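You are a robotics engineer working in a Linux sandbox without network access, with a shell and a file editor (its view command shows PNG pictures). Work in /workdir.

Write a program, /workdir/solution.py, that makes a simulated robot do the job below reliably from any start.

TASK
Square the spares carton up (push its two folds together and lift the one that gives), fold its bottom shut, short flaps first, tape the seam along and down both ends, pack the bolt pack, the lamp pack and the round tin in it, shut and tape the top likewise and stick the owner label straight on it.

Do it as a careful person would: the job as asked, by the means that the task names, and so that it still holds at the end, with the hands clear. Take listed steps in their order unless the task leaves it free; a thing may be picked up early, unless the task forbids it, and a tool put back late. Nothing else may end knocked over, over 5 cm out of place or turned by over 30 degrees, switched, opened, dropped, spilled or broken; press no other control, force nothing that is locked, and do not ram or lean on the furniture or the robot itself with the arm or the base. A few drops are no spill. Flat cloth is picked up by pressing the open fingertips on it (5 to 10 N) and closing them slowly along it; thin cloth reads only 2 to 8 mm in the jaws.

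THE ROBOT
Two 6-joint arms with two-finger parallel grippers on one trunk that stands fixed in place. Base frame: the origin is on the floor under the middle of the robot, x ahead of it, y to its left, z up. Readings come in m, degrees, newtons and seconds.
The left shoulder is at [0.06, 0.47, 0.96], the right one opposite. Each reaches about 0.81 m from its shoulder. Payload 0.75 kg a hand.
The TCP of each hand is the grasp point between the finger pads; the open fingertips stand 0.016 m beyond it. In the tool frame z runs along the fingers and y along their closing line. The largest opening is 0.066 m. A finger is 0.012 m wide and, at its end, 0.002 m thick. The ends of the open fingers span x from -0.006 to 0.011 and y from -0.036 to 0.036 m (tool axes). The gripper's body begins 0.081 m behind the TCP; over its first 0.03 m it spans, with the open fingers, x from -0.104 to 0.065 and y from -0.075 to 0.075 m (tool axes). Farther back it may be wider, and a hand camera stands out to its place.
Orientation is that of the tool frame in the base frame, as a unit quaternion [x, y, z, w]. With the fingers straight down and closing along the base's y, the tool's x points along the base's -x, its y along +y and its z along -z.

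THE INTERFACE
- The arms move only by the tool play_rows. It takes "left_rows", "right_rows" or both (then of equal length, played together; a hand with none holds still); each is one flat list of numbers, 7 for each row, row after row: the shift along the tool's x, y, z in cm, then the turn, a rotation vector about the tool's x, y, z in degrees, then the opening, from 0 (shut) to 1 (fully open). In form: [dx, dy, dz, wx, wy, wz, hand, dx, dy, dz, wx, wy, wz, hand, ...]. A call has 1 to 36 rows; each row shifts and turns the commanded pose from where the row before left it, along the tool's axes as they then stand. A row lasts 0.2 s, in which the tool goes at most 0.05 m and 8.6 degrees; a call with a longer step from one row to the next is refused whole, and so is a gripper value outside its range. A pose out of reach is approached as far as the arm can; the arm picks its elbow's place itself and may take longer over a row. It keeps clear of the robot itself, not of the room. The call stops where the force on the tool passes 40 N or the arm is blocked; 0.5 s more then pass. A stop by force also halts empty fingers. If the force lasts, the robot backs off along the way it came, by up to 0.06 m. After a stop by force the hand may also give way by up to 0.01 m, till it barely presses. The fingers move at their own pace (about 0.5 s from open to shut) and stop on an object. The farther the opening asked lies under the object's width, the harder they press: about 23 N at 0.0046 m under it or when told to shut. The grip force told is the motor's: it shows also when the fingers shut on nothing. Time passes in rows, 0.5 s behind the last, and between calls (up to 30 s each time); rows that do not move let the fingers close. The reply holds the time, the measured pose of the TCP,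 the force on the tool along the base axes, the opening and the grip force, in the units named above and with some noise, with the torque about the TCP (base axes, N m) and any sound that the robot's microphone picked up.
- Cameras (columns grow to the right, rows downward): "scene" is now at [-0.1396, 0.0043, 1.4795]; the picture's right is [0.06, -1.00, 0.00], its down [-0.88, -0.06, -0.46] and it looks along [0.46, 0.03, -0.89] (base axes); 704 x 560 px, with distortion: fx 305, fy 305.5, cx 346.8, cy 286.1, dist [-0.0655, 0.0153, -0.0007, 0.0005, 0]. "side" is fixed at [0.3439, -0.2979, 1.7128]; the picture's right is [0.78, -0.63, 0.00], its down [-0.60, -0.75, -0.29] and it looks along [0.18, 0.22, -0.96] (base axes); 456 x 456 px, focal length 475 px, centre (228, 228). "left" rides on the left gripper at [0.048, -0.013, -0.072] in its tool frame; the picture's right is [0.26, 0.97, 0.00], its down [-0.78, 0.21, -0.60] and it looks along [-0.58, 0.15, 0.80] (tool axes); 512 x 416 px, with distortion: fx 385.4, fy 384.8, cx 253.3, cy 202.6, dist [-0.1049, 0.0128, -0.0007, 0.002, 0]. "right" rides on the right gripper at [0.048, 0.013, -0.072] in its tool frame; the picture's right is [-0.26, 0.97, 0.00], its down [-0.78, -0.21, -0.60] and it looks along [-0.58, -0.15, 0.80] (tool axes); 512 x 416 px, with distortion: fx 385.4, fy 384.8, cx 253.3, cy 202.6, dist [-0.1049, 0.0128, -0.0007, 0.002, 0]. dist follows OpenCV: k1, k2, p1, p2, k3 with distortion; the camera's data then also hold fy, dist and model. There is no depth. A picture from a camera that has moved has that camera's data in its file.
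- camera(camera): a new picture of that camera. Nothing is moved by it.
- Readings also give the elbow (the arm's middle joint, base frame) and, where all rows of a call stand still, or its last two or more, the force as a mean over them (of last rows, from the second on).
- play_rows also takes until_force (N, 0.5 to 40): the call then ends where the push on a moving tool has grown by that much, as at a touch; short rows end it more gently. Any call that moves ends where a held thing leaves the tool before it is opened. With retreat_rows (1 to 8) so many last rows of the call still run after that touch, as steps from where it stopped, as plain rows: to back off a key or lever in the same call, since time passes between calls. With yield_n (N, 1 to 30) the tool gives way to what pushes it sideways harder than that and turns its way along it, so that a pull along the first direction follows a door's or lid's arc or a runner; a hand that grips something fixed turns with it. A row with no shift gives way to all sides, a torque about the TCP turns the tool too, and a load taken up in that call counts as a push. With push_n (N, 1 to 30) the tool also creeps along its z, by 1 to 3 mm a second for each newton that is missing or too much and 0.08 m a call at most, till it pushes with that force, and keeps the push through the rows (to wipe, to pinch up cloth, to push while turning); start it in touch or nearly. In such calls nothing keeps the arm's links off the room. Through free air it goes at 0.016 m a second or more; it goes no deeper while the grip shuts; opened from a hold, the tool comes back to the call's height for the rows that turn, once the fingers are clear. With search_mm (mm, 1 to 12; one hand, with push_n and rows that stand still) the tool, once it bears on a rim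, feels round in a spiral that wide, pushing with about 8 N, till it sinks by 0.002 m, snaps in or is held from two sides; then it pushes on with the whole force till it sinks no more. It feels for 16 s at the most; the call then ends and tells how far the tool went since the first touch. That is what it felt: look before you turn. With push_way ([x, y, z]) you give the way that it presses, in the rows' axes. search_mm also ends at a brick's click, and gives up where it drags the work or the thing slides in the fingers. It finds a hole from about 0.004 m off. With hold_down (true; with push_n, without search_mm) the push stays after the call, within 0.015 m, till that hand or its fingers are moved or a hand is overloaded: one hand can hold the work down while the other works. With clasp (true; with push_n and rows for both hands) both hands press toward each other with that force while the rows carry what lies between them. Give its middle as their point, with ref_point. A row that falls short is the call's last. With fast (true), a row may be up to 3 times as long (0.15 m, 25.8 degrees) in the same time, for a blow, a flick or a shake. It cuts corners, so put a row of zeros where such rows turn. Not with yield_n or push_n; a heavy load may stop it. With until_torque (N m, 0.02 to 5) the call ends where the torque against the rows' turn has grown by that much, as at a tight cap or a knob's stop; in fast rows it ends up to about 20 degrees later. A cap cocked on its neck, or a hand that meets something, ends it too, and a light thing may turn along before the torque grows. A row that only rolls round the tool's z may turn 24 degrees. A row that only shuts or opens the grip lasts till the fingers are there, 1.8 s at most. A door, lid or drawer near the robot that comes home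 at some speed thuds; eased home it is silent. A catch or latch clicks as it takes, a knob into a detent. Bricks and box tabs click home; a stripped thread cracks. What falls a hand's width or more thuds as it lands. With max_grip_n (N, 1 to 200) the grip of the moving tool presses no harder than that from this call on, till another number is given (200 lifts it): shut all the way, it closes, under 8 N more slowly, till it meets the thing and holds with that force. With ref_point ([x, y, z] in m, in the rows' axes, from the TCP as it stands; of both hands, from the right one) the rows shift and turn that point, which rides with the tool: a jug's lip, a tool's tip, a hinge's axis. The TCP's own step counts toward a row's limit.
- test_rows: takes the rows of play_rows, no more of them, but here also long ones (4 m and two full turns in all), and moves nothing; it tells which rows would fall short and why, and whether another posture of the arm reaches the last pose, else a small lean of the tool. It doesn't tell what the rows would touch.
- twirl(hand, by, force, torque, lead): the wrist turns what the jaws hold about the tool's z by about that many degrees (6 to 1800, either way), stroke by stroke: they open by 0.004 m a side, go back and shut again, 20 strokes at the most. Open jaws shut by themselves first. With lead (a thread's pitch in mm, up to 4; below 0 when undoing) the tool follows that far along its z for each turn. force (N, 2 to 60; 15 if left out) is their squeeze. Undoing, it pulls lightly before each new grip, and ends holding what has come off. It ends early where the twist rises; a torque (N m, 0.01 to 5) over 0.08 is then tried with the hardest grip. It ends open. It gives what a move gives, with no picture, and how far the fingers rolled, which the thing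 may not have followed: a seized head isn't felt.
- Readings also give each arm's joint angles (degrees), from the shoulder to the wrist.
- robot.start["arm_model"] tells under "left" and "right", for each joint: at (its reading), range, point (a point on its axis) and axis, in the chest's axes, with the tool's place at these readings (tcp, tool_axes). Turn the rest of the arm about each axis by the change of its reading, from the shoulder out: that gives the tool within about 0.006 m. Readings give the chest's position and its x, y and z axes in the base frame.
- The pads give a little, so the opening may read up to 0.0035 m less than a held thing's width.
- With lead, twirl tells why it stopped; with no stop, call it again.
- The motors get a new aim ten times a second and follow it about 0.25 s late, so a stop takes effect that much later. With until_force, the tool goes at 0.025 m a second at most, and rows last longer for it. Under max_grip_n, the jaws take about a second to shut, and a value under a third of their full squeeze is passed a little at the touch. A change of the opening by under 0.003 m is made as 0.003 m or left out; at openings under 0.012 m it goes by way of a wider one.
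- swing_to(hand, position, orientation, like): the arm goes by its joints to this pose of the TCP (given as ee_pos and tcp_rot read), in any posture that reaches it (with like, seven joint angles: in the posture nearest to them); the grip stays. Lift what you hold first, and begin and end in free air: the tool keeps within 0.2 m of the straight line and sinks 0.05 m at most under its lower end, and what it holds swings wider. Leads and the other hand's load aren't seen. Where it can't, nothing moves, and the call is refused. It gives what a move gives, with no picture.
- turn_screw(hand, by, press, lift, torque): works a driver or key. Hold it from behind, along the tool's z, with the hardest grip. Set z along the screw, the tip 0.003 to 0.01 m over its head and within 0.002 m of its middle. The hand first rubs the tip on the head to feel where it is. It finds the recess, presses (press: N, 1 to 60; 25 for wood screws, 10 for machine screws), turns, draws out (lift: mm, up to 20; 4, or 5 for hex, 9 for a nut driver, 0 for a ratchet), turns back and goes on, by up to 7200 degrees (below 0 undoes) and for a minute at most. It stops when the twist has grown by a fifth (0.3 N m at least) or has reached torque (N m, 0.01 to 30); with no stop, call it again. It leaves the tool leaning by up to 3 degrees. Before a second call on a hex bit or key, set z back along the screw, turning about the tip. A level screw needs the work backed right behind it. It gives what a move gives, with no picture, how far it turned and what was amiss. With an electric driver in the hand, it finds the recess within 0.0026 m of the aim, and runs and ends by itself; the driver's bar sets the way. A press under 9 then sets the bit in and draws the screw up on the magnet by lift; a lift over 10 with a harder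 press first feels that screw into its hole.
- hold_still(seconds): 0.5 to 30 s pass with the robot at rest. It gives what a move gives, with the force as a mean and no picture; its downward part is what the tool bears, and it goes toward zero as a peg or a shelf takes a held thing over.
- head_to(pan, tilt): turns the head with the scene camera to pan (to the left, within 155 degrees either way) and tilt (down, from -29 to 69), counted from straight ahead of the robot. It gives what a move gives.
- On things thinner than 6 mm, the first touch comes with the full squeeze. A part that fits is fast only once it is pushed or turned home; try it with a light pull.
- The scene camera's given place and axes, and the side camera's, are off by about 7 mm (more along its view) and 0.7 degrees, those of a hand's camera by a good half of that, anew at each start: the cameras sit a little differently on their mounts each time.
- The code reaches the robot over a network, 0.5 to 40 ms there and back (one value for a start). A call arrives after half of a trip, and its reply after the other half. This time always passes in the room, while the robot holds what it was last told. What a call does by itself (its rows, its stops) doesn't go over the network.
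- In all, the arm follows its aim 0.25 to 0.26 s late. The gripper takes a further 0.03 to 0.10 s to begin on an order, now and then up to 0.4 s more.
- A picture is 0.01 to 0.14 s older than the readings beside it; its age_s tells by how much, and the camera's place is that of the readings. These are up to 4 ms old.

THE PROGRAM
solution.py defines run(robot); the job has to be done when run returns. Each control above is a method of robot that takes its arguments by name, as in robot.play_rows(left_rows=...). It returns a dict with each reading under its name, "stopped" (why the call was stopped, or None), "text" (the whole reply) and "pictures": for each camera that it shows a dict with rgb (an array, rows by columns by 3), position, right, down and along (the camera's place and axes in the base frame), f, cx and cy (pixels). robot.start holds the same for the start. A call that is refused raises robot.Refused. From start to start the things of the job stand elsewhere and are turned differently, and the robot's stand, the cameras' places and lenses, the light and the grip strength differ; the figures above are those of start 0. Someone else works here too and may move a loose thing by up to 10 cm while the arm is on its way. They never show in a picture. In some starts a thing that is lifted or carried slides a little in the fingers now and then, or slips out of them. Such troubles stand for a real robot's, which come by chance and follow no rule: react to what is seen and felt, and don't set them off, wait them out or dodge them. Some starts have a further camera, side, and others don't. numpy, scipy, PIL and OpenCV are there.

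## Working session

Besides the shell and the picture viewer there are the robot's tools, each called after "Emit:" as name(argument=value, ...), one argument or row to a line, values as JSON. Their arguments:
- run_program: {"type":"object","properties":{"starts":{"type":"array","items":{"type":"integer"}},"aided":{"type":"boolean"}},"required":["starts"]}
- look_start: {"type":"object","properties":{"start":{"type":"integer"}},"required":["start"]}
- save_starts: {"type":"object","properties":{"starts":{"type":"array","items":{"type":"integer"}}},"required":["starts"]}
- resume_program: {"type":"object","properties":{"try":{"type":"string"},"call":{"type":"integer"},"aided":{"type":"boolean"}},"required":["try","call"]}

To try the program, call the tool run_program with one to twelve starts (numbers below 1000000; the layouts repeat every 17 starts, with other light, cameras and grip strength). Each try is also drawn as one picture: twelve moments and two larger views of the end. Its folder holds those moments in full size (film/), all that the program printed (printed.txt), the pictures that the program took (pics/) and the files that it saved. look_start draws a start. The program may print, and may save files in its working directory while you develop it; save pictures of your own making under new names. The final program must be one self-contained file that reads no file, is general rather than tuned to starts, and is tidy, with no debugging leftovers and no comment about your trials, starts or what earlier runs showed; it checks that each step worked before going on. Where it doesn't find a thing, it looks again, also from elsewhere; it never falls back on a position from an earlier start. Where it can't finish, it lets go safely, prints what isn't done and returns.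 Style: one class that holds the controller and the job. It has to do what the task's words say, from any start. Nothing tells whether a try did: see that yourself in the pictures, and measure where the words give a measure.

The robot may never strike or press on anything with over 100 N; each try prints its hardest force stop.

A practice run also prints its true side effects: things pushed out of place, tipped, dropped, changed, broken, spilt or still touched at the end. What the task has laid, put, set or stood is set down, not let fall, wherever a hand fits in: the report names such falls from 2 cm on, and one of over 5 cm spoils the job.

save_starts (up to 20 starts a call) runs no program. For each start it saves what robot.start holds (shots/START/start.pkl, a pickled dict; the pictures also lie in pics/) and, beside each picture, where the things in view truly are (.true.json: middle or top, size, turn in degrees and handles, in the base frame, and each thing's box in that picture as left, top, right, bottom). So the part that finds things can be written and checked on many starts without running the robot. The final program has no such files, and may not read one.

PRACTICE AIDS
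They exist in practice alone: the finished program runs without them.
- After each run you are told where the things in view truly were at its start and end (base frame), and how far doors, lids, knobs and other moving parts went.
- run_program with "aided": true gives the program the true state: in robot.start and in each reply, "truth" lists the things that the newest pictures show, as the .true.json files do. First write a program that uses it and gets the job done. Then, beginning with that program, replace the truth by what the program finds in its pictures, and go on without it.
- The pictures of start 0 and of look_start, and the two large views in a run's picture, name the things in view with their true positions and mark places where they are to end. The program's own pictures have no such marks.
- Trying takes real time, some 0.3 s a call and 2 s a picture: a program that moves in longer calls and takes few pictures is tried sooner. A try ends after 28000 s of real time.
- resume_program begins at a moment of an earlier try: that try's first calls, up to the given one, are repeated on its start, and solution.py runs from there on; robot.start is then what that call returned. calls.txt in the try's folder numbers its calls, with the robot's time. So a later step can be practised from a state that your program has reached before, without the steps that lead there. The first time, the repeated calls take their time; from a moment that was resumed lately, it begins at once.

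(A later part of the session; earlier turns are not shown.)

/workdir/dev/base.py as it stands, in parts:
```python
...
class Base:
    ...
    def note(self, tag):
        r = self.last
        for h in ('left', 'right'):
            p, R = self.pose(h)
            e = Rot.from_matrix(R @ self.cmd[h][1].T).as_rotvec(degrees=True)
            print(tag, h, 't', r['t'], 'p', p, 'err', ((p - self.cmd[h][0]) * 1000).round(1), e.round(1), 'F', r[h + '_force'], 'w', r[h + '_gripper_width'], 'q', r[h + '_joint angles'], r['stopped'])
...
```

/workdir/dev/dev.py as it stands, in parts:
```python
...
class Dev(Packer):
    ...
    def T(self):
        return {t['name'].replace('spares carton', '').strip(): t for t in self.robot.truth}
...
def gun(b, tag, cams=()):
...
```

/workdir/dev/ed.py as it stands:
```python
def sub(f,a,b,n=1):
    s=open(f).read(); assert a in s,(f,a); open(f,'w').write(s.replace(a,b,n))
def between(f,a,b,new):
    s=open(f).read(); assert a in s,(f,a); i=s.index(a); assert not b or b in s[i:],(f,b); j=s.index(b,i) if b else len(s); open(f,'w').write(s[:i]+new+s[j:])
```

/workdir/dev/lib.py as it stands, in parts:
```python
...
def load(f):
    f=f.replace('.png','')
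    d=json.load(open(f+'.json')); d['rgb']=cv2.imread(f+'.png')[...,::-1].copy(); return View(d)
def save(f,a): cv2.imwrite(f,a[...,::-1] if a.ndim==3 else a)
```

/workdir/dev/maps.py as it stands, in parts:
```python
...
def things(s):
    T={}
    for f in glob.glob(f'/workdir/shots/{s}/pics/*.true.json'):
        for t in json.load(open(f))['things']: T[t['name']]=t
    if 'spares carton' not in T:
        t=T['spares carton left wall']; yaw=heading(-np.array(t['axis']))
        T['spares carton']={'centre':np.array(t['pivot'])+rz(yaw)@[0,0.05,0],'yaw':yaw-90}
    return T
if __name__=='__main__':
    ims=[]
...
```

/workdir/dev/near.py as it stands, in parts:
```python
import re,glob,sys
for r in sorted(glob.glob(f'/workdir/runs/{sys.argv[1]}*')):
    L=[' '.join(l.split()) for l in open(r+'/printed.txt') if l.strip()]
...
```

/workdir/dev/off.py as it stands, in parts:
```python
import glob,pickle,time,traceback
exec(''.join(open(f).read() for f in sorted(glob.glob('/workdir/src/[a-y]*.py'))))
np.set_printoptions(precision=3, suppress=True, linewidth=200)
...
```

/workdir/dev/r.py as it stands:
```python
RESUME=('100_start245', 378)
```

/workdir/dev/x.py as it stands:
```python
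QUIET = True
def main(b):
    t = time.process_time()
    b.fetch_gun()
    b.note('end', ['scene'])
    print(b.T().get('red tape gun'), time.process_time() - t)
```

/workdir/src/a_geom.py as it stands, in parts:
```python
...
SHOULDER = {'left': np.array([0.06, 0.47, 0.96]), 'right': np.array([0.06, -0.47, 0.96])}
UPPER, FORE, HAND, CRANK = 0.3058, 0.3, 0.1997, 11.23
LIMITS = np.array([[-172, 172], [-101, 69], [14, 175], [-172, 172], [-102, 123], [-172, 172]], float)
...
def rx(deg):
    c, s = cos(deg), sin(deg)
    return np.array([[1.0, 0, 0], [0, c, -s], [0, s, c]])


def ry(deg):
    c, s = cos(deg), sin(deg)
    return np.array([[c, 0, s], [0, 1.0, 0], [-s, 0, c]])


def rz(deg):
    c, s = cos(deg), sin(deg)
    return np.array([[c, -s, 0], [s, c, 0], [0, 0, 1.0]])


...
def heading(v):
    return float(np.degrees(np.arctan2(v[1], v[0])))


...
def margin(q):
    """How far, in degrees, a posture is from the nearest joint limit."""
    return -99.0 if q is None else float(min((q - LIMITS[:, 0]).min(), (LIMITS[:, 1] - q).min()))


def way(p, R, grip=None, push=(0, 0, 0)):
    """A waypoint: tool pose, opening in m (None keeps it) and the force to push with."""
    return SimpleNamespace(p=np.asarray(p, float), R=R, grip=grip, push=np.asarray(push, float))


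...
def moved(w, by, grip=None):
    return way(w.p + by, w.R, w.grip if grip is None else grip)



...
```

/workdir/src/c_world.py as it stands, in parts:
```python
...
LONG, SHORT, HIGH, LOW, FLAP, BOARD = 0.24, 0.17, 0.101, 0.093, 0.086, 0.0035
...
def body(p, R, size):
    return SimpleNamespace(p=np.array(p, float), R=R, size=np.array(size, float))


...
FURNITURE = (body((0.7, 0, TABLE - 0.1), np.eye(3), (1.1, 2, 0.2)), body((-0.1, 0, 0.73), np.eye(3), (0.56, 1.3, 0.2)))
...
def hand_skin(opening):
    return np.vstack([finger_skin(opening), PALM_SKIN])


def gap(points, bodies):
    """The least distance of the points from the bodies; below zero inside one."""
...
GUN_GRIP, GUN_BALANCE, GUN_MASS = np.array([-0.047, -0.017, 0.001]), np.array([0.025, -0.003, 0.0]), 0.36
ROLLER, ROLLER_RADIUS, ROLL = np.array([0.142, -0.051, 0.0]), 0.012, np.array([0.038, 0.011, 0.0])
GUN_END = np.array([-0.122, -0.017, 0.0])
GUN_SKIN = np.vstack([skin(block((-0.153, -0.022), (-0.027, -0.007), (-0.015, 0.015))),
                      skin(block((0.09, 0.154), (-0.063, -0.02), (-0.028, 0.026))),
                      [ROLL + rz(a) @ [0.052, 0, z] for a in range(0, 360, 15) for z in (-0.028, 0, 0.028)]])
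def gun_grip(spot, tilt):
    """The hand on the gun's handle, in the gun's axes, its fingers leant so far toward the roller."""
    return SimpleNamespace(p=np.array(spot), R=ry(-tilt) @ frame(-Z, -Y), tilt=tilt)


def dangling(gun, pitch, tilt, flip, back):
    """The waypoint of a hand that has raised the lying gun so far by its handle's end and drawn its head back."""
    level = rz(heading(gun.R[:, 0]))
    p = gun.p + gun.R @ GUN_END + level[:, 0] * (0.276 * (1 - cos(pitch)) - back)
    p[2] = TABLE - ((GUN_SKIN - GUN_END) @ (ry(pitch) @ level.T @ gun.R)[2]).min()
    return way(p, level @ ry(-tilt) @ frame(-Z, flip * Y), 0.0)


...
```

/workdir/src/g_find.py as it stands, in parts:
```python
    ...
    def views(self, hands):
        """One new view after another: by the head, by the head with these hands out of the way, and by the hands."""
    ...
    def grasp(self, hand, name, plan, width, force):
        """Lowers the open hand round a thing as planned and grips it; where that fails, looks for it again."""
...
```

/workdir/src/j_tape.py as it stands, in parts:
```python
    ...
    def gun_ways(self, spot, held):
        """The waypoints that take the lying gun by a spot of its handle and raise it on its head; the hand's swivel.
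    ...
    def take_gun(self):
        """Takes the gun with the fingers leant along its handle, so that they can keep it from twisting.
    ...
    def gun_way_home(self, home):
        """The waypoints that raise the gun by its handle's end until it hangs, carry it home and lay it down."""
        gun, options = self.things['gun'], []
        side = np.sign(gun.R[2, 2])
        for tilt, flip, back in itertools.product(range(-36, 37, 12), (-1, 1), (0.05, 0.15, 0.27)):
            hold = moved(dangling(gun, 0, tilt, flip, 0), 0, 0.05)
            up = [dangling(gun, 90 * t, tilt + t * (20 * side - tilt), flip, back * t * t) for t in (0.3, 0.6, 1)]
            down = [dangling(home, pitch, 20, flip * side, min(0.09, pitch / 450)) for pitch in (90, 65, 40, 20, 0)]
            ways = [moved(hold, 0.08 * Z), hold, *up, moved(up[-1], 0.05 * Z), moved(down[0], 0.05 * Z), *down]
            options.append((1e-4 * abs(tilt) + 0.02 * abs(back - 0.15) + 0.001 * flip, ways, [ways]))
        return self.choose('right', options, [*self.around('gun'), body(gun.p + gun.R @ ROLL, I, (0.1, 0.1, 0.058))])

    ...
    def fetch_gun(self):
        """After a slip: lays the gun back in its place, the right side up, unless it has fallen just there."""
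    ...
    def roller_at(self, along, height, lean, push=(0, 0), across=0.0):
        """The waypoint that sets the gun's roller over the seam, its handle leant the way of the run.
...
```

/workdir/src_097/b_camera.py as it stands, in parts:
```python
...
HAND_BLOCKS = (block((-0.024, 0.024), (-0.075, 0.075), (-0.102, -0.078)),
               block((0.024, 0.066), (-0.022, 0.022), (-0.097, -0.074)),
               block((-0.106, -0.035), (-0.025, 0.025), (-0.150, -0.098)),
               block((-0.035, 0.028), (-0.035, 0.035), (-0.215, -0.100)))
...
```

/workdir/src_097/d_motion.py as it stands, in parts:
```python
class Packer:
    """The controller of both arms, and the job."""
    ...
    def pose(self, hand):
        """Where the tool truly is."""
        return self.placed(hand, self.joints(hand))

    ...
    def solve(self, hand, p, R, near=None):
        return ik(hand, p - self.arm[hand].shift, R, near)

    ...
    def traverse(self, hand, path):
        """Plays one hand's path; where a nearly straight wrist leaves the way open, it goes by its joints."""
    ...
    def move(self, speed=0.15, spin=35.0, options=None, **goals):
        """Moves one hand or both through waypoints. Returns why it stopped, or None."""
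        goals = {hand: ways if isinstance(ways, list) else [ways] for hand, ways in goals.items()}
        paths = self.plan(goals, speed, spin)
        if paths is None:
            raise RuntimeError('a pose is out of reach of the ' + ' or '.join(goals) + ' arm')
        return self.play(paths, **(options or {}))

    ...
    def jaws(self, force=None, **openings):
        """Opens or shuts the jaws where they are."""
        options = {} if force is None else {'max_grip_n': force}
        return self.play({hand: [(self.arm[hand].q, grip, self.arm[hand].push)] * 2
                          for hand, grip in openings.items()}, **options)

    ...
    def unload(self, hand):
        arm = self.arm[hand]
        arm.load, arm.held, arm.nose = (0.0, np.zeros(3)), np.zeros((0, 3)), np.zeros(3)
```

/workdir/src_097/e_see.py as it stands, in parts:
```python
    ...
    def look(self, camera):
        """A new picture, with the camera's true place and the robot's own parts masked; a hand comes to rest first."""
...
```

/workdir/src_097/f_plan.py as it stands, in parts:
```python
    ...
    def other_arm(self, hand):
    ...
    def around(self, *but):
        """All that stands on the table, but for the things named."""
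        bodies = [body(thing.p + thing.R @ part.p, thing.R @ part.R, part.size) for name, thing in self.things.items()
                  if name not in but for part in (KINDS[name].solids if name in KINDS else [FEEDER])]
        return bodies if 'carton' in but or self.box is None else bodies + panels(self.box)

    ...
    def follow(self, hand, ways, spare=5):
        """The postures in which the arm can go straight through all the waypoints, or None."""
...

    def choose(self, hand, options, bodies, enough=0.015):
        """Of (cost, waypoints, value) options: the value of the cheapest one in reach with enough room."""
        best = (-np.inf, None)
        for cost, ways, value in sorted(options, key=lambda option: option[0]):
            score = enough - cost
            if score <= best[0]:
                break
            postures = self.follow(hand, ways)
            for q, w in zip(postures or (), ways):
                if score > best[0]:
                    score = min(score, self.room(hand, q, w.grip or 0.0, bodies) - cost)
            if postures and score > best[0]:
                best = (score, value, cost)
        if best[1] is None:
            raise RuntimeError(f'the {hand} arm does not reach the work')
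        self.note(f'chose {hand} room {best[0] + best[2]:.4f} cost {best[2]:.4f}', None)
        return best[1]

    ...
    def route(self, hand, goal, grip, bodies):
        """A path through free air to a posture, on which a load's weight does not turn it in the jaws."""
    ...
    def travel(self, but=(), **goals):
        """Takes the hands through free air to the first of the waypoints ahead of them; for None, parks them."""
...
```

```bash
cd /workdir && cat > /tmp/o.py <<'E'
import sys, pickle, glob, numpy as np
sys.path.insert(0,'/workdir')
src=''.join(open(f).read() for f in sorted(glob.glob('/workdir/src/[a-y]*.py')))
exec(src)
Packer.note=lambda s,t,c=(): None
S=pickle.load(open('runs/102_start245/states.pkl','rb'))
b=Packer.__new__(Packer); b.__dict__.update(pickle.loads(S[max(S)]))
home=way((0.519,-0.368,0.749),rz(-2.5))
def probe(gun):
    b.things['gun']=gun
    side=np.sign(gun.R[2,2])
    for tilt,flip,back in itertools.product((-36,-24),(-1,1),(0.05,0.27)):
        hold = moved(dangling(gun, 0, tilt, flip, 0), 0, 0.05)
        up = [dangling(gun, 90 * t, tilt + t * (20 * side - tilt), flip, back * t * t) for t in (0.3, 0.6, 1)]
        down = [dangling(home, pitch, 20, flip * side, min(0.09, pitch / 450)) for pitch in (90, 65, 40, 20, 0)]
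        ways = [moved(hold, 0.08 * Z), hold, *up, moved(up[-1], 0.05 * Z), moved(down[0], 0.05 * Z), *down]
        print(tilt,flip,back,' | '.join(f"{np.linalg.norm(w.p - HAND * w.R[:, 2] - SHOULDER['right']):.2f}"+('' if (q:=b.solve('right',w.p,w.R)) is None else str(q[3:].round().astype(int).tolist()).replace(' ','')) for w in [ways[k] for k in (0,1,3,5,6,7,11)]))
if __name__=='__main__':
    probe(b.things['gun']); print(LIMITS if 'LIMITS' in globals() else [k for k in globals() if k.isupper()][:30])
E
timeout 100 python3 /tmp/o.py
```

```text
-36 -1 0.05 0.58[7,40,-12] | 0.58[9,32,-14] | 0.54[5,56,-11] | 0.49[4,68,-12] | 0.54[-5,74,13] | 0.51[-5,64,14] | 0.28[-62,8,82]
-36 -1 0.27 0.58[7,40,-12] | 0.58[9,32,-14] | 0.61 | 0.68 | 0.54[-5,74,13] | 0.51[-5,64,14] | 0.28[-62,8,82]
-36 1 0.05 0.58[7,40,168] | 0.58[9,32,166] | 0.54[5,56,169] | 0.49[4,68,168] | 0.54[-5,74,-167] | 0.51[-5,64,-166] | 0.28[-62,8,-98]
-36 1 0.27 0.58[7,40,168] | 0.58[9,32,166] | 0.61 | 0.68 | 0.54[-5,74,-167] | 0.51[-5,64,-166] | 0.28[-62,8,-98]
-24 -1 0.05 0.61 | 0.61 | 0.56[4,65,-10] | 0.49[4,68,-12] | 0.54[-5,74,13] | 0.51[-5,64,14] | 0.28[-62,8,82]
-24 -1 0.27 0.61 | 0.61 | 0.63 | 0.68 | 0.54[-5,74,13] | 0.51[-5,64,14] | 0.28[-62,8,82]
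-24 1 0.05 0.61 | 0.61 | 0.56[4,65,170] | 0.49[4,68,168] | 0.54[-5,74,-167] | 0.51[-5,64,-166] | 0.28[-62,8,-98]
-24 1 0.27 0.61 | 0.61 | 0.63 | 0.68 | 0.54[-5,74,-167] | 0.51[-5,64,-166] | 0.28[-62,8,-98]
[[-172.  172.]
 [-101.   69.]
 [  14.  175.]
 [-172.  172.]
 [-102.  123.]
 [-172.  172.]]
```

```bash
cd /workdir && cat > /tmp/e.py <<'E'
exec(open('dev/ed.py').read())
f='src/j_tape.py'
sub(f,'range(-36, 37, 12), (-1, 1), (0.05, 0.15, 0.27)','range(-48, 49, 12), (-1, 1), (0.0, 0.15, 0.27)')
sub(f,'''            down = [dangling(home, pitch, 20, flip * side, min(0.09, pitch / 450)) for pitch in (90, 65, 40, 20, 0)]
''','''            down = [dangling(home, 90 * t, 30 * t - 10, flip * side, min(0.09, t / 5)) for t in (1, 0.7, 0.45, 0.2, 0)]
''')
E
python3 /tmp/e.py; cat > /tmp/o2.py <<'E'
exec(open('/tmp/o.py').read().split('def probe')[0])
import time
for face in (I, rx(180)):
  for xy in ((0.62,-0.38),(0.5,-0.3),(0.42,-0.4)):
    out=''
    for yaw in range(0,360,30):
        b.things['gun']=way((*xy,0.749),rz(yaw)@face)
        rooms=[]
        Packer.note=lambda s,t,c=(): rooms.append(t.split()[3])
        try: b.gun_way_home(home); out+=f' {float(rooms[-1])*1000:4.0f}'
        except RuntimeError: out+='    -'
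    print(face[2,2].round(),xy,out,flush=True)
E
timeout 500 python3 /tmp/o2.py
```

```text
1.0 (0.62, -0.38)    15   15   15    -    -    -    -  -13  -13    -   15   15
1.0 (0.5, -0.3)    15   15   15   15   15   15    -    -   -2   -2   -2   15
1.0 (0.42, -0.4)   -10  -16  -28  -28  -28  -28    -  -16  -10  -10  -15  -10
-1.0 (0.62, -0.38)     -    -   15    -   15   -4    -   -9    -    -    -    -
-1.0 (0.5, -0.3)     -    -   15   15   15   15   15   -1   -1   -2   -2    2
-1.0 (0.42, -0.4)     -  -10  -16  -26  -28  -28  -28  -28  -16  -10  -10  -16
```

```bash
cd /workdir && cat > /tmp/e.py <<'E'
exec(open('dev/ed.py').read())
f='src/j_tape.py'
between(f,'''    def gun_way_home(self, home):''','''    def fetch_gun(self):''','''    def gun_raising(self):
        """The waypoints that raise the gun by its handle's end until it hangs, and how the hand then sits on it."""
        gun, options = self.things['gun'], []
        side, roll = np.sign(gun.R[2, 2]), body(gun.p + gun.R @ ROLL, gun.R, (0.1, 0.1, 0.058))
        for tilt, flip, back in itertools.product(range(-48, 49, 12), (-1, 1), (0.0, 0.15, 0.27)):
            hold = moved(dangling(gun, 0, tilt, flip, 0), 0, 0.05)
            up = [dangling(gun, 90 * t, tilt + t * (20 * side - tilt), flip, back * t * t) for t in (0.3, 0.6, 1)]
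            ways = [moved(hold, 0.08 * Z), hold, *up, moved(up[-1], 0.04 * Z)]
            if gap(hold.p + hand_skin(0.05) @ hold.R.T, [roll]) > 0.005:
                options.append((1e-4 * abs(tilt) + 0.02 * abs(back - 0.15), ways, (ways, flip * side)))
        return self.choose('right', options, [FURNITURE[1], *self.around('gun')])

    def carry_gun_home(self, home):
        """Lets the gun hang from the jaws, and lays it down the right side up in its place."""
        (ways, flip), arm = self.grasp('right', 'gun', self.gun_raising, 0.022, 10), self.arm['right']
        down = [dangling(home, 90 * t, 30 * t - 10, flip, min(0.09, t / 5)) for t in (1, 0.7, 0.45, 0.2, 0)]
        self.move(right=ways[2:-1], speed=0.08)
        self.note('fetch', ['scene'])
        self.jaws(200, right=0.0)
        in_hand = down[0].R.T @ home.R @ ry(90)
        arm.held, arm.load = (GUN_SKIN - GUN_END) @ in_hand.T, (GUN_MASS, in_hand @ (GUN_BALANCE - GUN_END))
        self.move(right=ways[-1], speed=0.08)
        self.travel(but=('gun',), right=[moved(down[0], 0.04 * Z), *down])
        self.note('fetch', ['scene'])
        self.move(right=down[0], speed=0.06)
        self.unload('right')
        self.move(right=down[1:], speed=0.08, options={'max_grip_n': 10})
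        self.note('fetch', ['scene'])

''')
E
python3 /tmp/e.py; sed -i 's/b.gun_way_home(home)/b.gun_raising()/' /tmp/o2.py; timeout 500 python3 /tmp/o2.py; ./mk dev/x.py dev/r.py
```

```text
1.0 (0.62, -0.38)    15   15   15    -    -    -    -   15   15    -   15   15
1.0 (0.5, -0.3)    15   15   15   15   15   15   15   15   -2    2    6   15
1.0 (0.42, -0.4)    15   15   15   15   15   15   15   15   15   15   15   15
-1.0 (0.62, -0.38)     -    -   15    -   15   15    -    -    -    -    -    -
-1.0 (0.5, -0.3)    15   15   15   15   15   15   15   15    9   -2   -2    2
-1.0 (0.42, -0.4)    15   15   15   15   15   15   15   15   15   15   15   15
```

Emit:
resume_program(
  try="100_start245",
  call=378,
  aided=true,
)

```text
start 245: the program ran to its end; ended at 729 s after 17 calls; force stops 0; side effects: none; picture: runs/103_start245/film.png
truly, at the start (base frame, m): spares carton middle [0.428, 0.036, 0.722], turned -93.0 degrees; bolt pack middle [0.289, 0.261, 0.737], turned 62.0 degrees; spares carton inside top [0.384, 0.038, 0.808], turned -93.0 degrees; lamp pack middle [0.297, -0.363, 0.74], turned -93.0 degrees; round tin middle [0.326, 0.375, 0.735], turned -103.0 degrees; owner label middle [0.445, 0.269, 0.795], turned -92.0 degrees; spares carton back bottom flap middle [0.326, -0.129, 0.732], turned to 0.0 degrees (shut 90.0, open 0.0); spares carton back wall middle [0.42, -0.134, 0.732], turned to 178.0 degrees (shut 90.0, open 0.0); spares carton front bottom flap middle [0.335, 0.04, 0.722], turned to 0.0 degrees (shut 90.0, open 0.0); label feeder middle [0.471, 0.269, 0.757], turned -92.0 degrees; spares carton left bottom flap middle [0.34, 0.075, 0.729], turned to 0.0 degrees (shut 90.0, open 0.0); spares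 carton left wall middle [0.43, 0.071, 0.729], turned to 2.0 degrees (shut 90.0, open 0.0); spares carton back top flap middle [0.514, -0.138, 0.732], turned to 0.0 degrees (shut 90.0, open 0.0); spares carton front top flap middle [0.522, 0.031, 0.722], turned to 0.0 degrees (shut 90.0, open 0.0); spares carton left top flap middle [0.52, 0.067, 0.729], turned to 0.0 degrees (shut 90.0, open 0.0); red tape gun middle [0.524, -0.362, 0.749], turned 4.0 degrees
truly, at the end (base frame, m): spares carton middle [0.382, -0.131, 0.772], turned 154.0 degrees; owner label middle [0.445, 0.269, 0.795], turned -92.0 degrees; label feeder middle [0.471, 0.269, 0.757], turned -92.0 degrees; red tape gun middle [0.619, -0.389, 0.748], turned -168.0 degrees
truly, parts that move: spares carton back bottom flap turns from 90 (shut) to 0 (open) degrees: 0 at the start, 0 to 0 on the way, 0 at the end; spares carton back wall turns from 90 (shut) to 0 (open) degrees: 178 at the start, 178 to 178 on the way, 178 at the end; spares carton front bottom flap turns from 90 (shut) to 0 (open) degrees: 0 at the start, 0 to 0 on the way, 0 at the end; spares carton left bottom flap turns from 90 (shut) to 0 (open) degrees: 0 at the start, 0 to 0 on the way, 0 at the end; spares carton left wall turns from 90 (shut) to 0 (open) degrees: 2 at the start, 2 to 2 on the way, 2 at the end; spares carton back top flap turns from 90 (shut) to 0 (open) degrees: 0 at the start, 0 to 0 on the way, 0 at the end; spares carton front top flap turns from 90 (shut) to 0 (open) degrees: 0 at the start, 0 to 0 on the way, 0 at the end; spares carton left top flap turns from 90 (shut) to 0 (open) degrees: 0 at the start, 0 to 0 on the way, 0 at the end
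```

```bash
cd /workdir && grep -v '^$' runs/103_start245/printed.txt | grep -v "q 0.[0-4]\|roller" | sed 's/ L\[[^R]*R/ R/; s/ | C.*//' | cut -c1-170 | head -40
```

```text
  gun by scene: [ 620.1 -379.  -163.9] q 0.58 c 0.58
  gun by scene: [ 621.7 -381.4 -164.2] q 0.54 c 0.58
  gun by scene: [ 622.3 -381.4 -164.8] q 0.57 c 0.57
  gun by scene: [ 624.1 -385.9 -165. ] q 0.58 c 0.58
The tape gun has fallen and is not back in its place.
#395 end R[293 -467 1054]e[-1 0 -1]F[5 -1 2]w66
{'name': 'red tape gun', 'centre': [0.619, -0.389, 0.748], 'size': [0.307, 0.125, 0.058], 'yaw': -168.0, 'tilt': 174, 'foot_top_z': [0.706, 0.79], 'handles': [[0.714, -0.
```

```bash
cd /workdir && cat > /tmp/o3.py <<'E'
exec(open('/tmp/o.py').read().split('def probe')[0])
gun=b.things['gun']; print(gun.p, heading(gun.R[:,0]))
roll=body(gun.p + gun.R @ ROLL, gun.R, (0.1, 0.1, 0.058))
for tilt in (-24,-28,-32,-36,-42):
    print(tilt,[(round(gap((h:=dangling(gun,0,tilt,f,0)).p + hand_skin(0.05) @ h.R.T, [roll]),3), round(np.linalg.norm(h.p - HAND * h.R[:, 2] - SHOULDER['right']),3), round(float(margin(b.solve('right',h.p,h.R))))) for f in (-1,1)])
print([ (c.min(0),c.max(0)) for c in HAND_BLOCKS])
E
timeout 100 python3 /tmp/o3.py; grep -n "def margin" -A5 src/a_geom.py
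```

```text
[ 0.6230466  -0.38332145  0.749     ] -165.2840966817653
-24 [(np.float64(0.022), np.float64(0.613), -99), (np.float64(0.016), np.float64(0.613), -99)]
-28 [(np.float64(0.018), np.float64(0.601), -5), (np.float64(0.007), np.float64(0.601), -5)]
-32 [(np.float64(0.012), np.float64(0.589), 0), (np.float64(-0.003), np.float64(0.589), 0)]
-36 [(np.float64(0.006), np.float64(0.578), 3), (np.float64(-0.013), np.float64(0.578), 3)]
-42 [(np.float64(-0.002), np.float64(0.564), 5), (np.float64(-0.028), np.float64(0.564), 5)]
[(array([-0.024, -0.075, -0.102]), array([ 0.024,  0.075, -0.078])), (array([ 0.024, -0.022, -0.097]), array([ 0.066,  0.022, -0.074])), (array([-0.106, -0.025, -0.15 ]), array([-0.035,  0.025, -0.098])), (array([-0.035, -0.035, -0.215]), array([ 0.028,  0.035, -0.1  ]))]
131:def margin(q):
132-    """How far, in degrees, a posture is from the nearest joint limit."""
133-    return -99.0 if q is None else float(min((q - LIMITS[:, 0]).min(), (LIMITS[:, 1] - q).min()))
134-
135-
136-def way(p, R, grip=None, push=(0, 0, 0)):
```

```bash
cd /workdir && cat > /tmp/e.py <<'E'
exec(open('dev/ed.py').read())
f='src/j_tape.py'
sub(f,'range(-48, 49, 12)','range(-42, 43, 6)')
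sub(f,'[roll]) > 0.005','[roll]) > 0.002')
sub(f,"options, [FURNITURE[1], *self.around('gun')])","options, [FURNITURE[1], *self.around('gun')], spare=0)")
f='src/f_plan.py'
sub(f,'bodies, enough=0.015):','bodies, enough=0.015, spare=5):')
sub(f,'''            postures = self.follow(hand, ways)
            for q, w in zip''','''            postures = self.follow(hand, ways, spare)
            for q, w in zip''')
E
python3 /tmp/e.py; timeout 500 python3 /tmp/o2.py; ./mk dev/x.py dev/r.py
```

```text
1.0 (0.62, -0.38)    15   15   15    -    -    -   15   15   15   15   15   15
1.0 (0.5, -0.3)    15   15   15   15   15   15   15   15   -2    2    6   15
1.0 (0.42, -0.4)    15   15   15   15   15   15   15   15   15   15   15   15
-1.0 (0.62, -0.38)    15   15   15    -   15   15   15   15   15    -    -    -
-1.0 (0.5, -0.3)    15   15   15   15   15   15   15   15    9   -2   -2    2
-1.0 (0.42, -0.4)    15   15   15   15   15   15   15   15   15   15   15   15
```

Emit:
resume_program(
  try="100_start245",
  call=378,
  aided=true,
)

```text
start 245: the program ran to its end; ended at 877 s after 88 calls; force stops 0; side effects: spares tape gun is still touched; picture: runs/104_start245/film.png
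truly, at the start (base frame, m): spares carton middle [0.428, 0.036, 0.722], turned -93.0 degrees; bolt pack middle [0.289, 0.261, 0.737], turned 62.0 degrees; spares carton inside top [0.384, 0.038, 0.808], turned -93.0 degrees; lamp pack middle [0.297, -0.363, 0.74], turned -93.0 degrees; round tin middle [0.326, 0.375, 0.735], turned -103.0 degrees; owner label middle [0.445, 0.269, 0.795], turned -92.0 degrees; spares carton back bottom flap middle [0.326, -0.129, 0.732], turned to 0.0 degrees (shut 90.0, open 0.0); spares carton back wall middle [0.42, -0.134, 0.732], turned to 178.0 degrees (shut 90.0, open 0.0); spares carton front bottom flap middle [0.335, 0.04, 0.722], turned to 0.0 degrees (shut 90.0, open 0.0); label feeder middle [0.471, 0.269, 0.757], turned -92.0 degrees; spares carton left bottom flap middle [0.34, 0.075, 0.729], turned to 0.0 degrees (shut 90.0, open 0.0); spares carton left wall middle [0.43, 0.071, 0.729], turned to 2.0 degrees (shut 90.0, open 0.0); spares carton back top flap middle [0.514, -0.138, 0.732], turned to 0.0 degrees (shut 90.0, open 0.0); spares carton front top flap middle [0.522, 0.031, 0.722], turned to 0.0 degrees (shut 90.0, open 0.0); spares carton left top flap middle [0.52, 0.067, 0.729], turned to 0.0 degrees (shut 90.0, open 0.0); red tape gun middle [0.524, -0.362, 0.749], turned 4.0 degrees
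truly, at the end (base frame, m): spares carton middle [0.382, -0.131, 0.772], turned 154.0 degrees; owner label middle [0.445, 0.269, 0.795], turned -92.0 degrees; red tape gun middle [0.25, -0.356, 0.754], turned 178.0 degrees; label feeder middle [0.471, 0.269, 0.757], turned -92.0 degrees; spares carton front top flap middle [0.401, -0.092, 0.823], turned to 90.2 degrees (shut 90.0, open 0.0); spares carton left top flap middle [0.488, -0.087, 0.819], turned to 90.0 degrees (shut 90.0, open 0.0)
truly, parts that move: spares carton back bottom flap turns from 90 (shut) to 0 (open) degrees: 0 at the start, 0 to 0 on the way, 0 at the end; spares carton back wall turns from 90 (shut) to 0 (open) degrees: 178 at the start, 92.2 to 178 on the way, 92.2 at the end; spares carton front bottom flap turns from 90 (shut) to 0 (open) degrees: 0 at the start, 0 to 0 on the way, 0 at the end; spares carton left bottom flap turns from 90 (shut) to 0 (open) degrees: 0 at the start, 0 to 0 on the way, 0 at the end; spares carton left wall turns from 90 (shut) to 0 (open) degrees: 2 at the start, 2 to 2 on the way, 2 at the end; spares carton back top flap turns from 90 (shut) to 0 (open) degrees: 0 at the start, 0 to 90.3 on the way, 90.3 at the end; spares carton front top flap turns from 90 (shut) to 0 (open) degrees: 0 at the start, 0 to 90.2 on the way, 90.2 at the end; spares carton left top flap turns from 90 (shut) to 0 (open) degrees: 0 at the start, 0 to 90 on the way, 90 at the end
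```

```bash
cd /workdir && grep -v '^$' runs/104_start245/printed.txt | grep -v "q 0.[0-3]\|roller" | sed 's/ L\[[^R]*R/ R/; s/ | C.*//' | cut -c1-170 | head -40
```

```text
  gun by scene: [ 619.9 -379.4 -163.9] q 0.55 c 0.59
chose right room 0.0150 cost 0.0036
  gun by scene: [ 621.8 -380.1 -164.7] q 0.59 c 0.58
#393 gripped R[758 -362 774]e[14 2 26]F[-1 0 12]w0
  gun by scene: [ 628.2 -384.3 -167.9] q 0.59 c 0.57
chose right room 0.0150 cost 0.0036
  gun by scene: [ 628.6 -384.4 -167.9] q 0.59 c 0.58
#407 gripped R[755 -376 751]e[4 0 3]F[4 1 2]w22 lt90
#409 fetch R[628 -404 991]e[-1 -2 -5]F[14 1 0]w22
#413 fetch R[582 -384 1040]e[-1 3 4]F[13 3 -1]w22
#416 fetch R[396 -379 749]e[-1 0 1]F[-6 0 7]w19
  gun by right: [ 275.9 -291.3 -209.4] q 0.47 c 0.97
  gun by right: [ 316.6 -391.6   41.8] q 0.53 c 0.45
  gun by right: [ 342.9 -339.4  -92.2] q 0.50 c 0.44
  gun by right: [ 263.1 -311.3  146.7] q 0.41 c 0.97
chose right room -0.0021 cost 0.0030
  gun by right: [ 316.9 -392.1   41.5] q 0.53 c 0.44
   #436 right hand out of reach, approached as far as the arm can: row 25 (row 25: the arm would meet the robot's body; short by 0.008 m and 4.0 degrees)
  gun by right: [ 316.5 -392.3   41.4] q 0.53 c 0.46
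chose right room -0.0022 cost 0.0030
   #446 right hand out of reach, approached as far as the arm can: row 20 (row 20: the arm would meet the robot's body; short by 0.003 m and 1.0 degrees)
  gun by right: [ 316.3 -392.1   41.4] q 0.53 c 0.46
  gun by right: [ 248.8 -361.9 -179.3] q 0.41 c 0.99
chose right room -0.0024 cost 0.0030
   #456 right hand out of reach, approached as far as the arm can: row 20 (row 20: the arm would meet the robot's body; short by 0.003 m and 1.0 degrees)
  gun by right: [ 316.7 -392.1   41.3] q 0.53 c 0.46
  gun by right: [ 249.2 -361.7 -179.3] q 0.41 c 0.99
The tape gun has fallen and is not back in its place.
#466 end R[442 -447 1016]e[-2 1 0]F[-8 0 -3]w66
{'name': 'red tape gun', 'centre': [0.25, -0.356, 0.754], 'size': [0.307, 0.125, 0.058], 'yaw': 178.0, 'tilt': 173, 'foot_top_z': [0.705, 0.803], 'handles': [[0.342, -0.3
```

```bash
cd /workdir && rm -f v/a.png; ls runs/104_start245/pics | grep png | tr '\n' ' '; python3 - <<'E'
from PIL import Image
import glob
f=sorted(glob.glob('runs/104_start245/pics/*scene.png'))
f=f[-14:]
print([x[-13:-10] for x in f])
W=Image.new('RGB',(7*200,2*260))
for k,x in enumerate(f):
    W.paste(Image.open(x).crop((380,110,600,396)).resize((200,260)),(k%7*200,k//7*260))
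W.save('v/a.png')
E
```

```text
421_scene.png 425_scene.png 431_right.png 432_scene.png 435_right.png 440_scene.png 445_right.png 446_scene.png 449_right.png 452_scene.png 456_scene.png 459_scene.png 463_scene.png 465_scene.png 468_right.png 472_right.png 473_scene.png 475_scene.png 478_right.png 483_scene.png 485_scene.png 488_right.png 493_scene.png 495_scene.png 498_right.png 503_scene.png 505_scene.png 508_right.png 509_scene.png ['452', '456', '459', '463', '465', '473', '475', '483', '485', '493', '495', '503', '505', '509']
```

View /workdir/v/a.png

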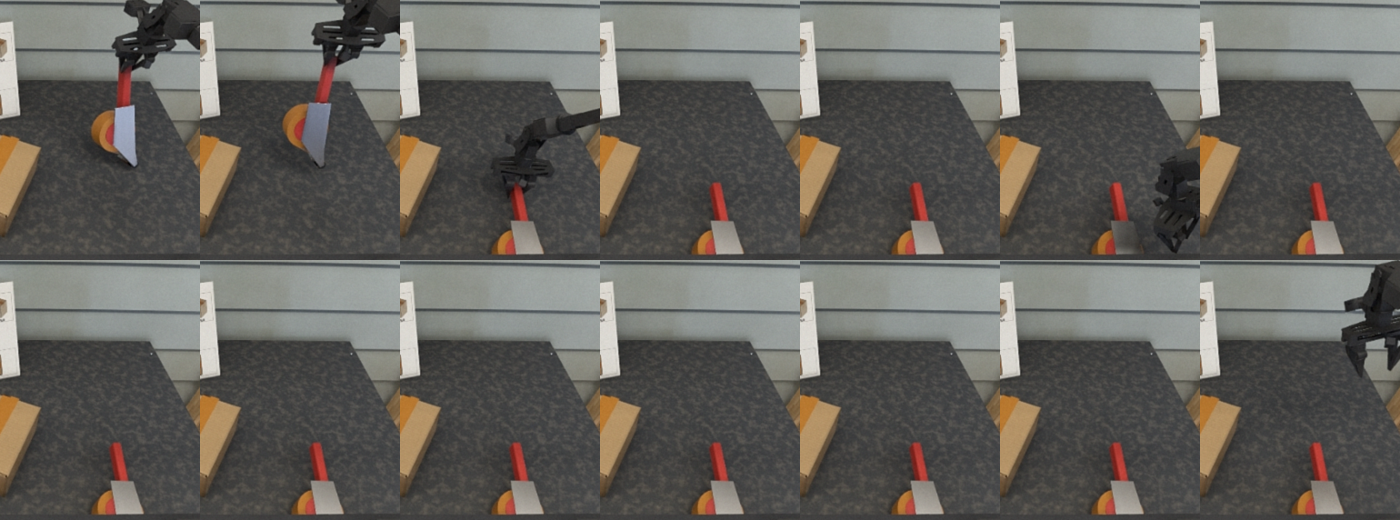

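```bash
cd /workdir && grep -v '^$' runs/104_start245/printed.txt | grep -A1 "fetch" | cut -c1-60 | head; python3 - <<'E'
import pickle,glob,sys
src=''.join(open(f).read() for f in sorted(glob.glob('/workdir/src/[a-y]*.py'))); exec(src)
for v in pickle.load(open('runs/104_start245/views.pkl','rb')):
    if 405<v.n<418 and 'red tape gun' in v.truth:
        t=v.truth['red tape gun']; p,R=v.tools['right']; d=np.array(t['centre'])-t['handles'][0]
        print(v.n,p.round(3),t['centre'],t['handles'],'lean',np.degrees(np.arctan2(d[0],-d[2])).round(), 'len',np.linalg.norm(p-t['centre']).round(3))
E
cat > /tmp/e.py <<'E'
exec(open('dev/ed.py').read())
f='src/j_tape.py'
sub(f,"dangling(home, 90 * t, 30 * t - 10, flip, min(0.09, t / 5)) for t in (1, 0.7, 0.45, 0.2, 0)]","dangling(home, 62 * t, 58 * t - 10, flip, min(0.06, t / 8)) for t in (1, 0.75, 0.5, 0.25, 0)]")
sub(f,"home.R @ ry(90)","home.R @ ry(62)")
sub(f,"(GUN_MASS, in_hand @ (GUN_BALANCE - GUN_END))","(GUN_MASS, in_hand @ (GUN_BALANCE - GUN_END) / 2)")
E
python3 /tmp/e.py;  ./mk dev/x.py dev/r.py
```

```text
#409 fetch L[291 468 1053]e[-3 1 -4]F[2 0 1]w0 R[628 -404 99
#413 fetch L[291 468 1053]e[-3 1 -4]F[0 -2 0]w0 R[582 -384 1
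    roller [-193, 154, -37] grip [-139, -32, 8] pitch,twist 
#416 fetch L[291 468 1053]e[-3 1 -4]F[1 -1 0]w0 R[396 -379 7
  gun by scene: [ 628.6 -384.4 -167.9] q 0.00 c 0.00
406 [ 0.753 -0.375  0.75 ] [0.625, -0.386, 0.747] [[0.72, -0.388, 0.741]] lean -94.0 len 0.128
409 [ 0.628 -0.404  0.991] [0.566, -0.402, 0.863] [[0.611, -0.408, 0.946]] lean -28.0 len 0.142
413 [ 0.582 -0.384  1.04 ] [0.536, -0.366, 0.906] [[0.569, -0.384, 0.993]] lean -21.0 len 0.143
416 [ 0.396 -0.379  0.749] [0.25, -0.356, 0.754] [[0.342, -0.377, 0.765]] lean -83.0 len 0.148
```

Emit:
resume_program(
  try="100_start245",
  call=378,
  aided=true,
)

```text
start 245: the program ran to its end; ended at 750 s after 29 calls; force stops 0; side effects: none; picture: runs/105_start245/film.png
truly, at the start (base frame, m): spares carton middle [0.428, 0.036, 0.722], turned -93.0 degrees; bolt pack middle [0.289, 0.261, 0.737], turned 62.0 degrees; spares carton inside top [0.384, 0.038, 0.808], turned -93.0 degrees; lamp pack middle [0.297, -0.363, 0.74], turned -93.0 degrees; round tin middle [0.326, 0.375, 0.735], turned -103.0 degrees; owner label middle [0.445, 0.269, 0.795], turned -92.0 degrees; spares carton back bottom flap middle [0.326, -0.129, 0.732], turned to 0.0 degrees (shut 90.0, open 0.0); spares carton back wall middle [0.42, -0.134, 0.732], turned to 178.0 degrees (shut 90.0, open 0.0); spares carton front bottom flap middle [0.335, 0.04, 0.722], turned to 0.0 degrees (shut 90.0, open 0.0); label feeder middle [0.471, 0.269, 0.757], turned -92.0 degrees; spares carton left bottom flap middle [0.34, 0.075, 0.729], turned to 0.0 degrees (shut 90.0, open 0.0); spares carton left wall middle [0.43, 0.071, 0.729], turned to 2.0 degrees (shut 90.0, open 0.0); spares carton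 back top flap middle [0.514, -0.138, 0.732], turned to 0.0 degrees (shut 90.0, open 0.0); spares carton front top flap middle [0.522, 0.031, 0.722], turned to 0.0 degrees (shut 90.0, open 0.0); spares carton left top flap middle [0.52, 0.067, 0.729], turned to 0.0 degrees (shut 90.0, open 0.0); red tape gun middle [0.524, -0.362, 0.749], turned 4.0 degrees
truly, at the end (base frame, m): spares carton middle [0.382, -0.131, 0.772], turned 154.0 degrees; owner label middle [0.445, 0.269, 0.795], turned -92.0 degrees; label feeder middle [0.471, 0.269, 0.757], turned -92.0 degrees; red tape gun middle [0.519, -0.37, 0.749], turned -2.0 degrees
truly, parts that move: spares carton back bottom flap turns from 90 (shut) to 0 (open) degrees: 0 at the start, 0 to 0 on the way, 0 at the end; spares carton back wall turns from 90 (shut) to 0 (open) degrees: 178 at the start, 92.2 to 178 on the way, 92.2 at the end; spares carton front bottom flap turns from 90 (shut) to 0 (open) degrees: 0 at the start, 0 to 0 on the way, 0 at the end; spares carton left bottom flap turns from 90 (shut) to 0 (open) degrees: 0 at the start, 0 to 0 on the way, 0 at the end; spares carton left wall turns from 90 (shut) to 0 (open) degrees: 2 at the start, 2 to 2 on the way, 2 at the end; spares carton back top flap turns from 90 (shut) to 0 (open) degrees: 0 at the start, 0 to 90.3 on the way, 90.3 at the end; spares carton front top flap turns from 90 (shut) to 0 (open) degrees: 0 at the start, 0 to 90.2 on the way, 90.2 at the end; spares carton left top flap turns from 90 (shut) to 0 (open) degrees: 0 at the start, 0 to 90 on the way, 90 at the end
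```

```bash
cd /workdir && grep -v '^$' runs/105_start245/printed.txt | grep -v "q 0.[0-3]\|roller" | sed 's/ L\[[^R]*R/ R/; s/ | C.*//' | cut -c1-170 | head -30
```

```text
  gun by scene: [ 620. -379. -164.] q 0.59 c 0.58
  gun by scene: [ 548.5 -402.1   51.3] q 0.40 c 0.48
chose right room 0.0150 cost 0.0036
  gun by scene: [ 622.  -380.6 -164.8] q 0.59 c 0.58
#393 gripped R[747 -363 751]e[3 3 3]F[-1 0 2]w22
#395 fetch R[623 -397 992]e[0 1 -4]F[14 2 0]w22
#399 fetch R[483 -383 1019]e[0 0 2]F[9 2 -3]w22
#402 fetch R[394 -380 749]e[-3 -1 1]F[-8 -1 6]w22
  gun by scene: [ 591.3 -381.4 -195. ] q 0.54 c 0.72
  gun by scene: [ 518.4 -360.7   16. ] q 0.55 c 0.79
  gun by scene: [ 522.2 -371.    -3.1] q 0.93 c 0.88
  gun by scene: [ 593.9 -383.   132.4] q 0.56 c 0.71
#407 end R[296 -466 1054]e[2 1 -1]F[4 1 3]w52
{'name': 'red tape gun', 'centre': [0.519, -0.37, 0.749], 'size': [0.307, 0.125, 0.058], 'yaw': -2.0, 'tilt': 0, 'foot_top_z': [0.72, 0.778], 'handles': [[0.425, -0.384, 
```

```bash
cd /workdir && cat > /tmp/e.py <<'E'
exec(open('dev/ed.py').read())
f='src/j_tape.py'
sub(f,"dangling(home, 62 * t, 58 * t - 10, flip, min(0.06, t / 8)) for t in (1, 0.75, 0.5, 0.25, 0)]","dangling(home, 72 * t, 66 * t - 10, flip, min(0.06, t / 8)) for t in (1, 0.75, 0.5, 0.25, 0)]")
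sub(f,"home.R @ ry(62)","home.R @ ry(72)")
E
python3 /tmp/e.py; cat > dev/x.py <<'E'
QUIET = True
def truth(b, tag):
    b.look('scene'); t = b.T().get('red tape gun')
    print('**', tag, t and (t['centre'], t['yaw'], t['tilt']), flush=True)
def drop(b, ws, share):
    q = (b.follow('right', ws) or b.follow('right', ws, 0))[0]
    path = b.route('right', q, 0.0, [*FURNITURE, *b.around('gun'), *b.other_arm('right')])
    b.traverse('right', path[:max(1, int(share * len(path)))])
    print('** drop at', b.pose('right')[0].round(2))
    b.unload('right'); b.jaws(200, right=0.06); b.robot.hold_still(seconds=1.0)
    truth(b, 'fell')
    b.fetch_gun()
    truth(b, 'fetched')
def main(b):
    far = -LONG / 2 - BOARD - ROLLER_RADIUS
    drop(b, b.gun_ways(b.gun_grip.p, b.gun_grip.tilt)[0][:1:-1], SHARES[0])
    for share in SHARES[1:]:
        b.take_gun()
        drop(b, [b.roller_at(far - 0.02, 0.035, 24)], share)
SHARES = (0.95, 0.05, 0.4, 0.7)
E
echo "RESUME=('097_start245', 368)" > dev/r.py; ./mk dev/x.py dev/r.py
```

```text
(no output)
```

Emit:
resume_program(
  try="097_start245",
  call=368,
  aided=true,
)

```text
start 245: the program ran to its end; ended at 905 s after 146 calls; force stops 1, the hardest at 49 N; side effects: none; picture: runs/106_start245/film.png
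truly, at the start (base frame, m): spares carton middle [0.428, 0.036, 0.722], turned -93.0 degrees; bolt pack middle [0.289, 0.261, 0.737], turned 62.0 degrees; spares carton inside top [0.384, 0.038, 0.808], turned -93.0 degrees; lamp pack middle [0.297, -0.363, 0.74], turned -93.0 degrees; round tin middle [0.326, 0.375, 0.735], turned -103.0 degrees; owner label middle [0.445, 0.269, 0.795], turned -92.0 degrees; spares carton back bottom flap middle [0.326, -0.129, 0.732], turned to 0.0 degrees (shut 90.0, open 0.0); spares carton back wall middle [0.42, -0.134, 0.732], turned to 178.0 degrees (shut 90.0, open 0.0); spares carton front bottom flap middle [0.335, 0.04, 0.722], turned to 0.0 degrees (shut 90.0, open 0.0); label feeder middle [0.471, 0.269, 0.757], turned -92.0 degrees; spares carton left bottom flap middle [0.34, 0.075, 0.729], turned to 0.0 degrees (shut 90.0, open 0.0); spares carton left wall middle [0.43, 0.071, 0.729], turned to 2.0 degrees (shut 90.0, open 0.0); spares carton back top flap middle [0.514, -0.138, 0.732], turned to 0.0 degrees (shut 90.0, open 0.0); spares carton front top flap middle [0.522, 0.031, 0.722], turned to 0.0 degrees (shut 90.0, open 0.0); spares carton left top flap middle [0.52, 0.067, 0.729], turned to 0.0 degrees (shut 90.0, open 0.0); red tape gun middle [0.524, -0.362, 0.749], turned 4.0 degrees
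truly, at the end (base frame, m): spares carton middle [0.383, -0.13, 0.772], turned 154.0 degrees; owner label middle [0.445, 0.269, 0.795], turned -92.0 degrees; spares carton back top flap middle [0.433, -0.01, 0.823], turned to 90.3 degrees (shut 90.0, open 0.0); spares carton right top flap middle [0.347, -0.015, 0.816], turned to 94.7 degrees (shut 90.0, open 0.0); spares carton back wall middle [0.452, 0.029, 0.772], turned to 92.2 degrees (shut 90.0, open 0.0); spares carton front top flap middle [0.401, -0.092, 0.823], turned to 90.2 degrees (shut 90.0, open 0.0); spares carton left top flap middle [0.488, -0.086, 0.819], turned to 90.0 degrees (shut 90.0, open 0.0); spares carton right wall middle [0.307, 0.002, 0.772], turned to 87.8 degrees (shut 90.0, open 0.0); label feeder middle [0.471, 0.269, 0.757], turned -92.0 degrees; red tape gun middle [0.394, -0.321, 0.769], turned -96.0 degrees; leaflet middle [0.77, 0.069, 0.853], turned -75.0 degrees
truly, parts that move: spares carton back bottom flap turns from 90 (shut) to 0 (open) degrees: 0 at the start, 0 to 0 on the way, 0 at the end; spares carton back wall turns from 90 (shut) to 0 (open) degrees: 178 at the start, 92.2 to 178 on the way, 92.2 at the end; spares carton front bottom flap turns from 90 (shut) to 0 (open) degrees: 0 at the start, 0 to 0 on the way, 0 at the end; spares carton left bottom flap turns from 90 (shut) to 0 (open) degrees: 0 at the start, 0 to 0 on the way, 0 at the end; spares carton left wall turns from 90 (shut) to 0 (open) degrees: 2 at the start, 2 to 87.8 on the way, 87.8 at the end; spares carton back top flap turns from 90 (shut) to 0 (open) degrees: 0 at the start, 0 to 90.3 on the way, 90.3 at the end; spares carton front top flap turns from 90 (shut) to 0 (open) degrees: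 0 at the start, 0 to 90.2 on the way, 90.2 at the end; spares carton left top flap turns from 90 (shut) to 0 (open) degrees: 0 at the start, 0 to 90 on the way, 90 at the end
```

```bash
cd /workdir && grep -v '^$' runs/106_start245/printed.txt | grep "^\*\*\|Error\|The tape\|gripped\|stopped\|reach" | sed 's/ L\[[^R]*R/ R/; s/ | C.*//' | cut -c1-170 | head -50
```

```text
** drop at [ 0.47 -0.37  1.03]
** fell ([0.554, -0.38, 0.747], -134.0, 176)
#390 gripped R[646 -313 747]e[-1 -3 -1]F[-7 -1 3]w22
** fetched ([0.494, -0.37, 0.749], -2.0, 0)
#411 gripped R[448 -384 749]e[-1 1 -1]F[-5 -2 2]w22
#414 regripped R[448 -384 872]e[-1 1 1]F[0 -1 -8]w22
** drop at [ 0.47 -0.36  0.97]
** fell ([0.477, -0.311, 0.79], -73.0, 90)
   #431 stopped in row 8 (right hand): the force on the tool changed by as much as was asked; the commanded pose now lies on the row's line, as far along as the tool got
#466 gripped R[365 -332 748]e[-2 1 0]F[-2 -1 2]w22
   #475 stopped in row 17 (right hand): the force on the tool passed its limit at 49 N
The tape gun has fallen and is not back in its place.
** fetched ([0.394, -0.321, 0.769], -96.0, 90)
    raise RuntimeError(f'the {hand} arm does not reach the work')
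RuntimeError: the right arm does not reach the work
```

```bash
cd /workdir && grep -v '^$' runs/106_start245/printed.txt | grep -v roller | sed -n '/fell.*-73/,$p' | grep -v "q 0.[0-3]" | sed 's/ L\[[^R]*R/ R/; s/ | C.*//' | cut -c1-110 | head -40; rm -f v/a.png; python3 - <<'E'
import pickle,glob
from PIL import Image
src=''.join(open(f).read() for f in sorted(glob.glob('/workdir/src/[a-y]*.py'))); exec(src)
V=[v for v in pickle.load(open('runs/106_start245/views.pkl','rb')) if v.camera=='scene' and v.n>418]
V=V[::max(1,len(V)//6)][:6]
W=Image.new('RGB',(6*240,300))
for k,v in enumerate(V): W.paste(Image.fromarray(v.rgb).crop((390,160,590,410)).resize((240,300)),(k*240,0))
print([v.n for v in V]); W.save('v/a.png')
E
```

```text
** fell ([0.477, -0.311, 0.79], -73.0, 90)
  gun by scene: [ 510.2 -170.3 -255.3] q 0.43 c 0.97
  gun by scene: [ 515.9 -164.3   98.2] q 0.49 c 0.94
chose right room 0.0150 cost 0.0024
  gun by scene: [ 516.1 -164.6  102.6] q 0.52 c 0.95
   #431 stopped in row 8 (right hand): the force on the tool changed by as much as was asked; the commanded po
  gun by right: [238.9 174.   90.2] q 0.79 c 0.00
  gun by scene: [ 475.5 -338.4    2.9] q 0.76 c 0.50
chose right room 0.0150 cost 0.0000
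  gun by right: [ 488.1 -341.9    3.7] q 0.88 c 0.94
chose right room 0.0150 cost 0.0000
  gun by right: [ 489.5 -343.4    3. ] q 1.00 c 0.95
#466 gripped R[365 -332 748]e[-2 1 0]F[-2 -1 2]w22
#468 fetch R[491 -325 993]e[-1 1 -3]F[-14 -3 -7]w22
#473 fetch R[503 -385 1034]e[-1 2 2]F[9 1 -3]w22
   #475 stopped in row 17 (right hand): the force on the tool passed its limit at 49 N
#477 fetch R[380 -374 899]e[0 0 0]F[2 1 5]w65
  gun by scene: [ 414.1 -144.8   98.1] q 0.71 c 0.91
  gun by scene: [ 414.1 -144.8 -261.9] q 0.71 c 0.91
  gun by scene: [ 379.8 -133.2   95.8] q 0.48 c 0.65
chose right room 0.0150 cost 0.0000
  gun by right: [ 431.5 -143.5   87.3] q 0.51 c 0.99
chose right room 0.0150 cost 0.0000
  gun by right: [ 433.  -146.8   86.2] q 0.40 c 1.00
  gun by scene: [ 415.4 -145.2   95.7] q 0.74 c 0.89
chose right room 0.0150 cost 0.0000
  gun by right: [ 427.8 -143.3   89.2] q 0.44 c 0.99
chose right room 0.0150 cost 0.0000
  gun by scene: [ 414.9 -145.    96. ] q 0.71 c 0.89
chose right room 0.0150 cost 0.0000
  gun by right: [ 431.5 -145.8   87.6] q 0.46 c 0.99
  gun by scene: [ 414.9 -145.3   97.7] q 0.68 c 0.90
  gun by scene: [ 409.4 -325.5  -79.9] q 0.47 c 0.54
  gun by scene: [ 382.  -148.8   96.7] q 0.57 c 0.58
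The tape gun has fallen and is not back in its place.
** fetched ([0.394, -0.321, 0.769], -96.0, 90)
  File "solution.py", line 2405, in main
    b.take_gun()
    ~~~~~~~~~~^^
  File "solution.py", line 1755, in take_gun
[419, 430, 438, 468, 477, 492]
```

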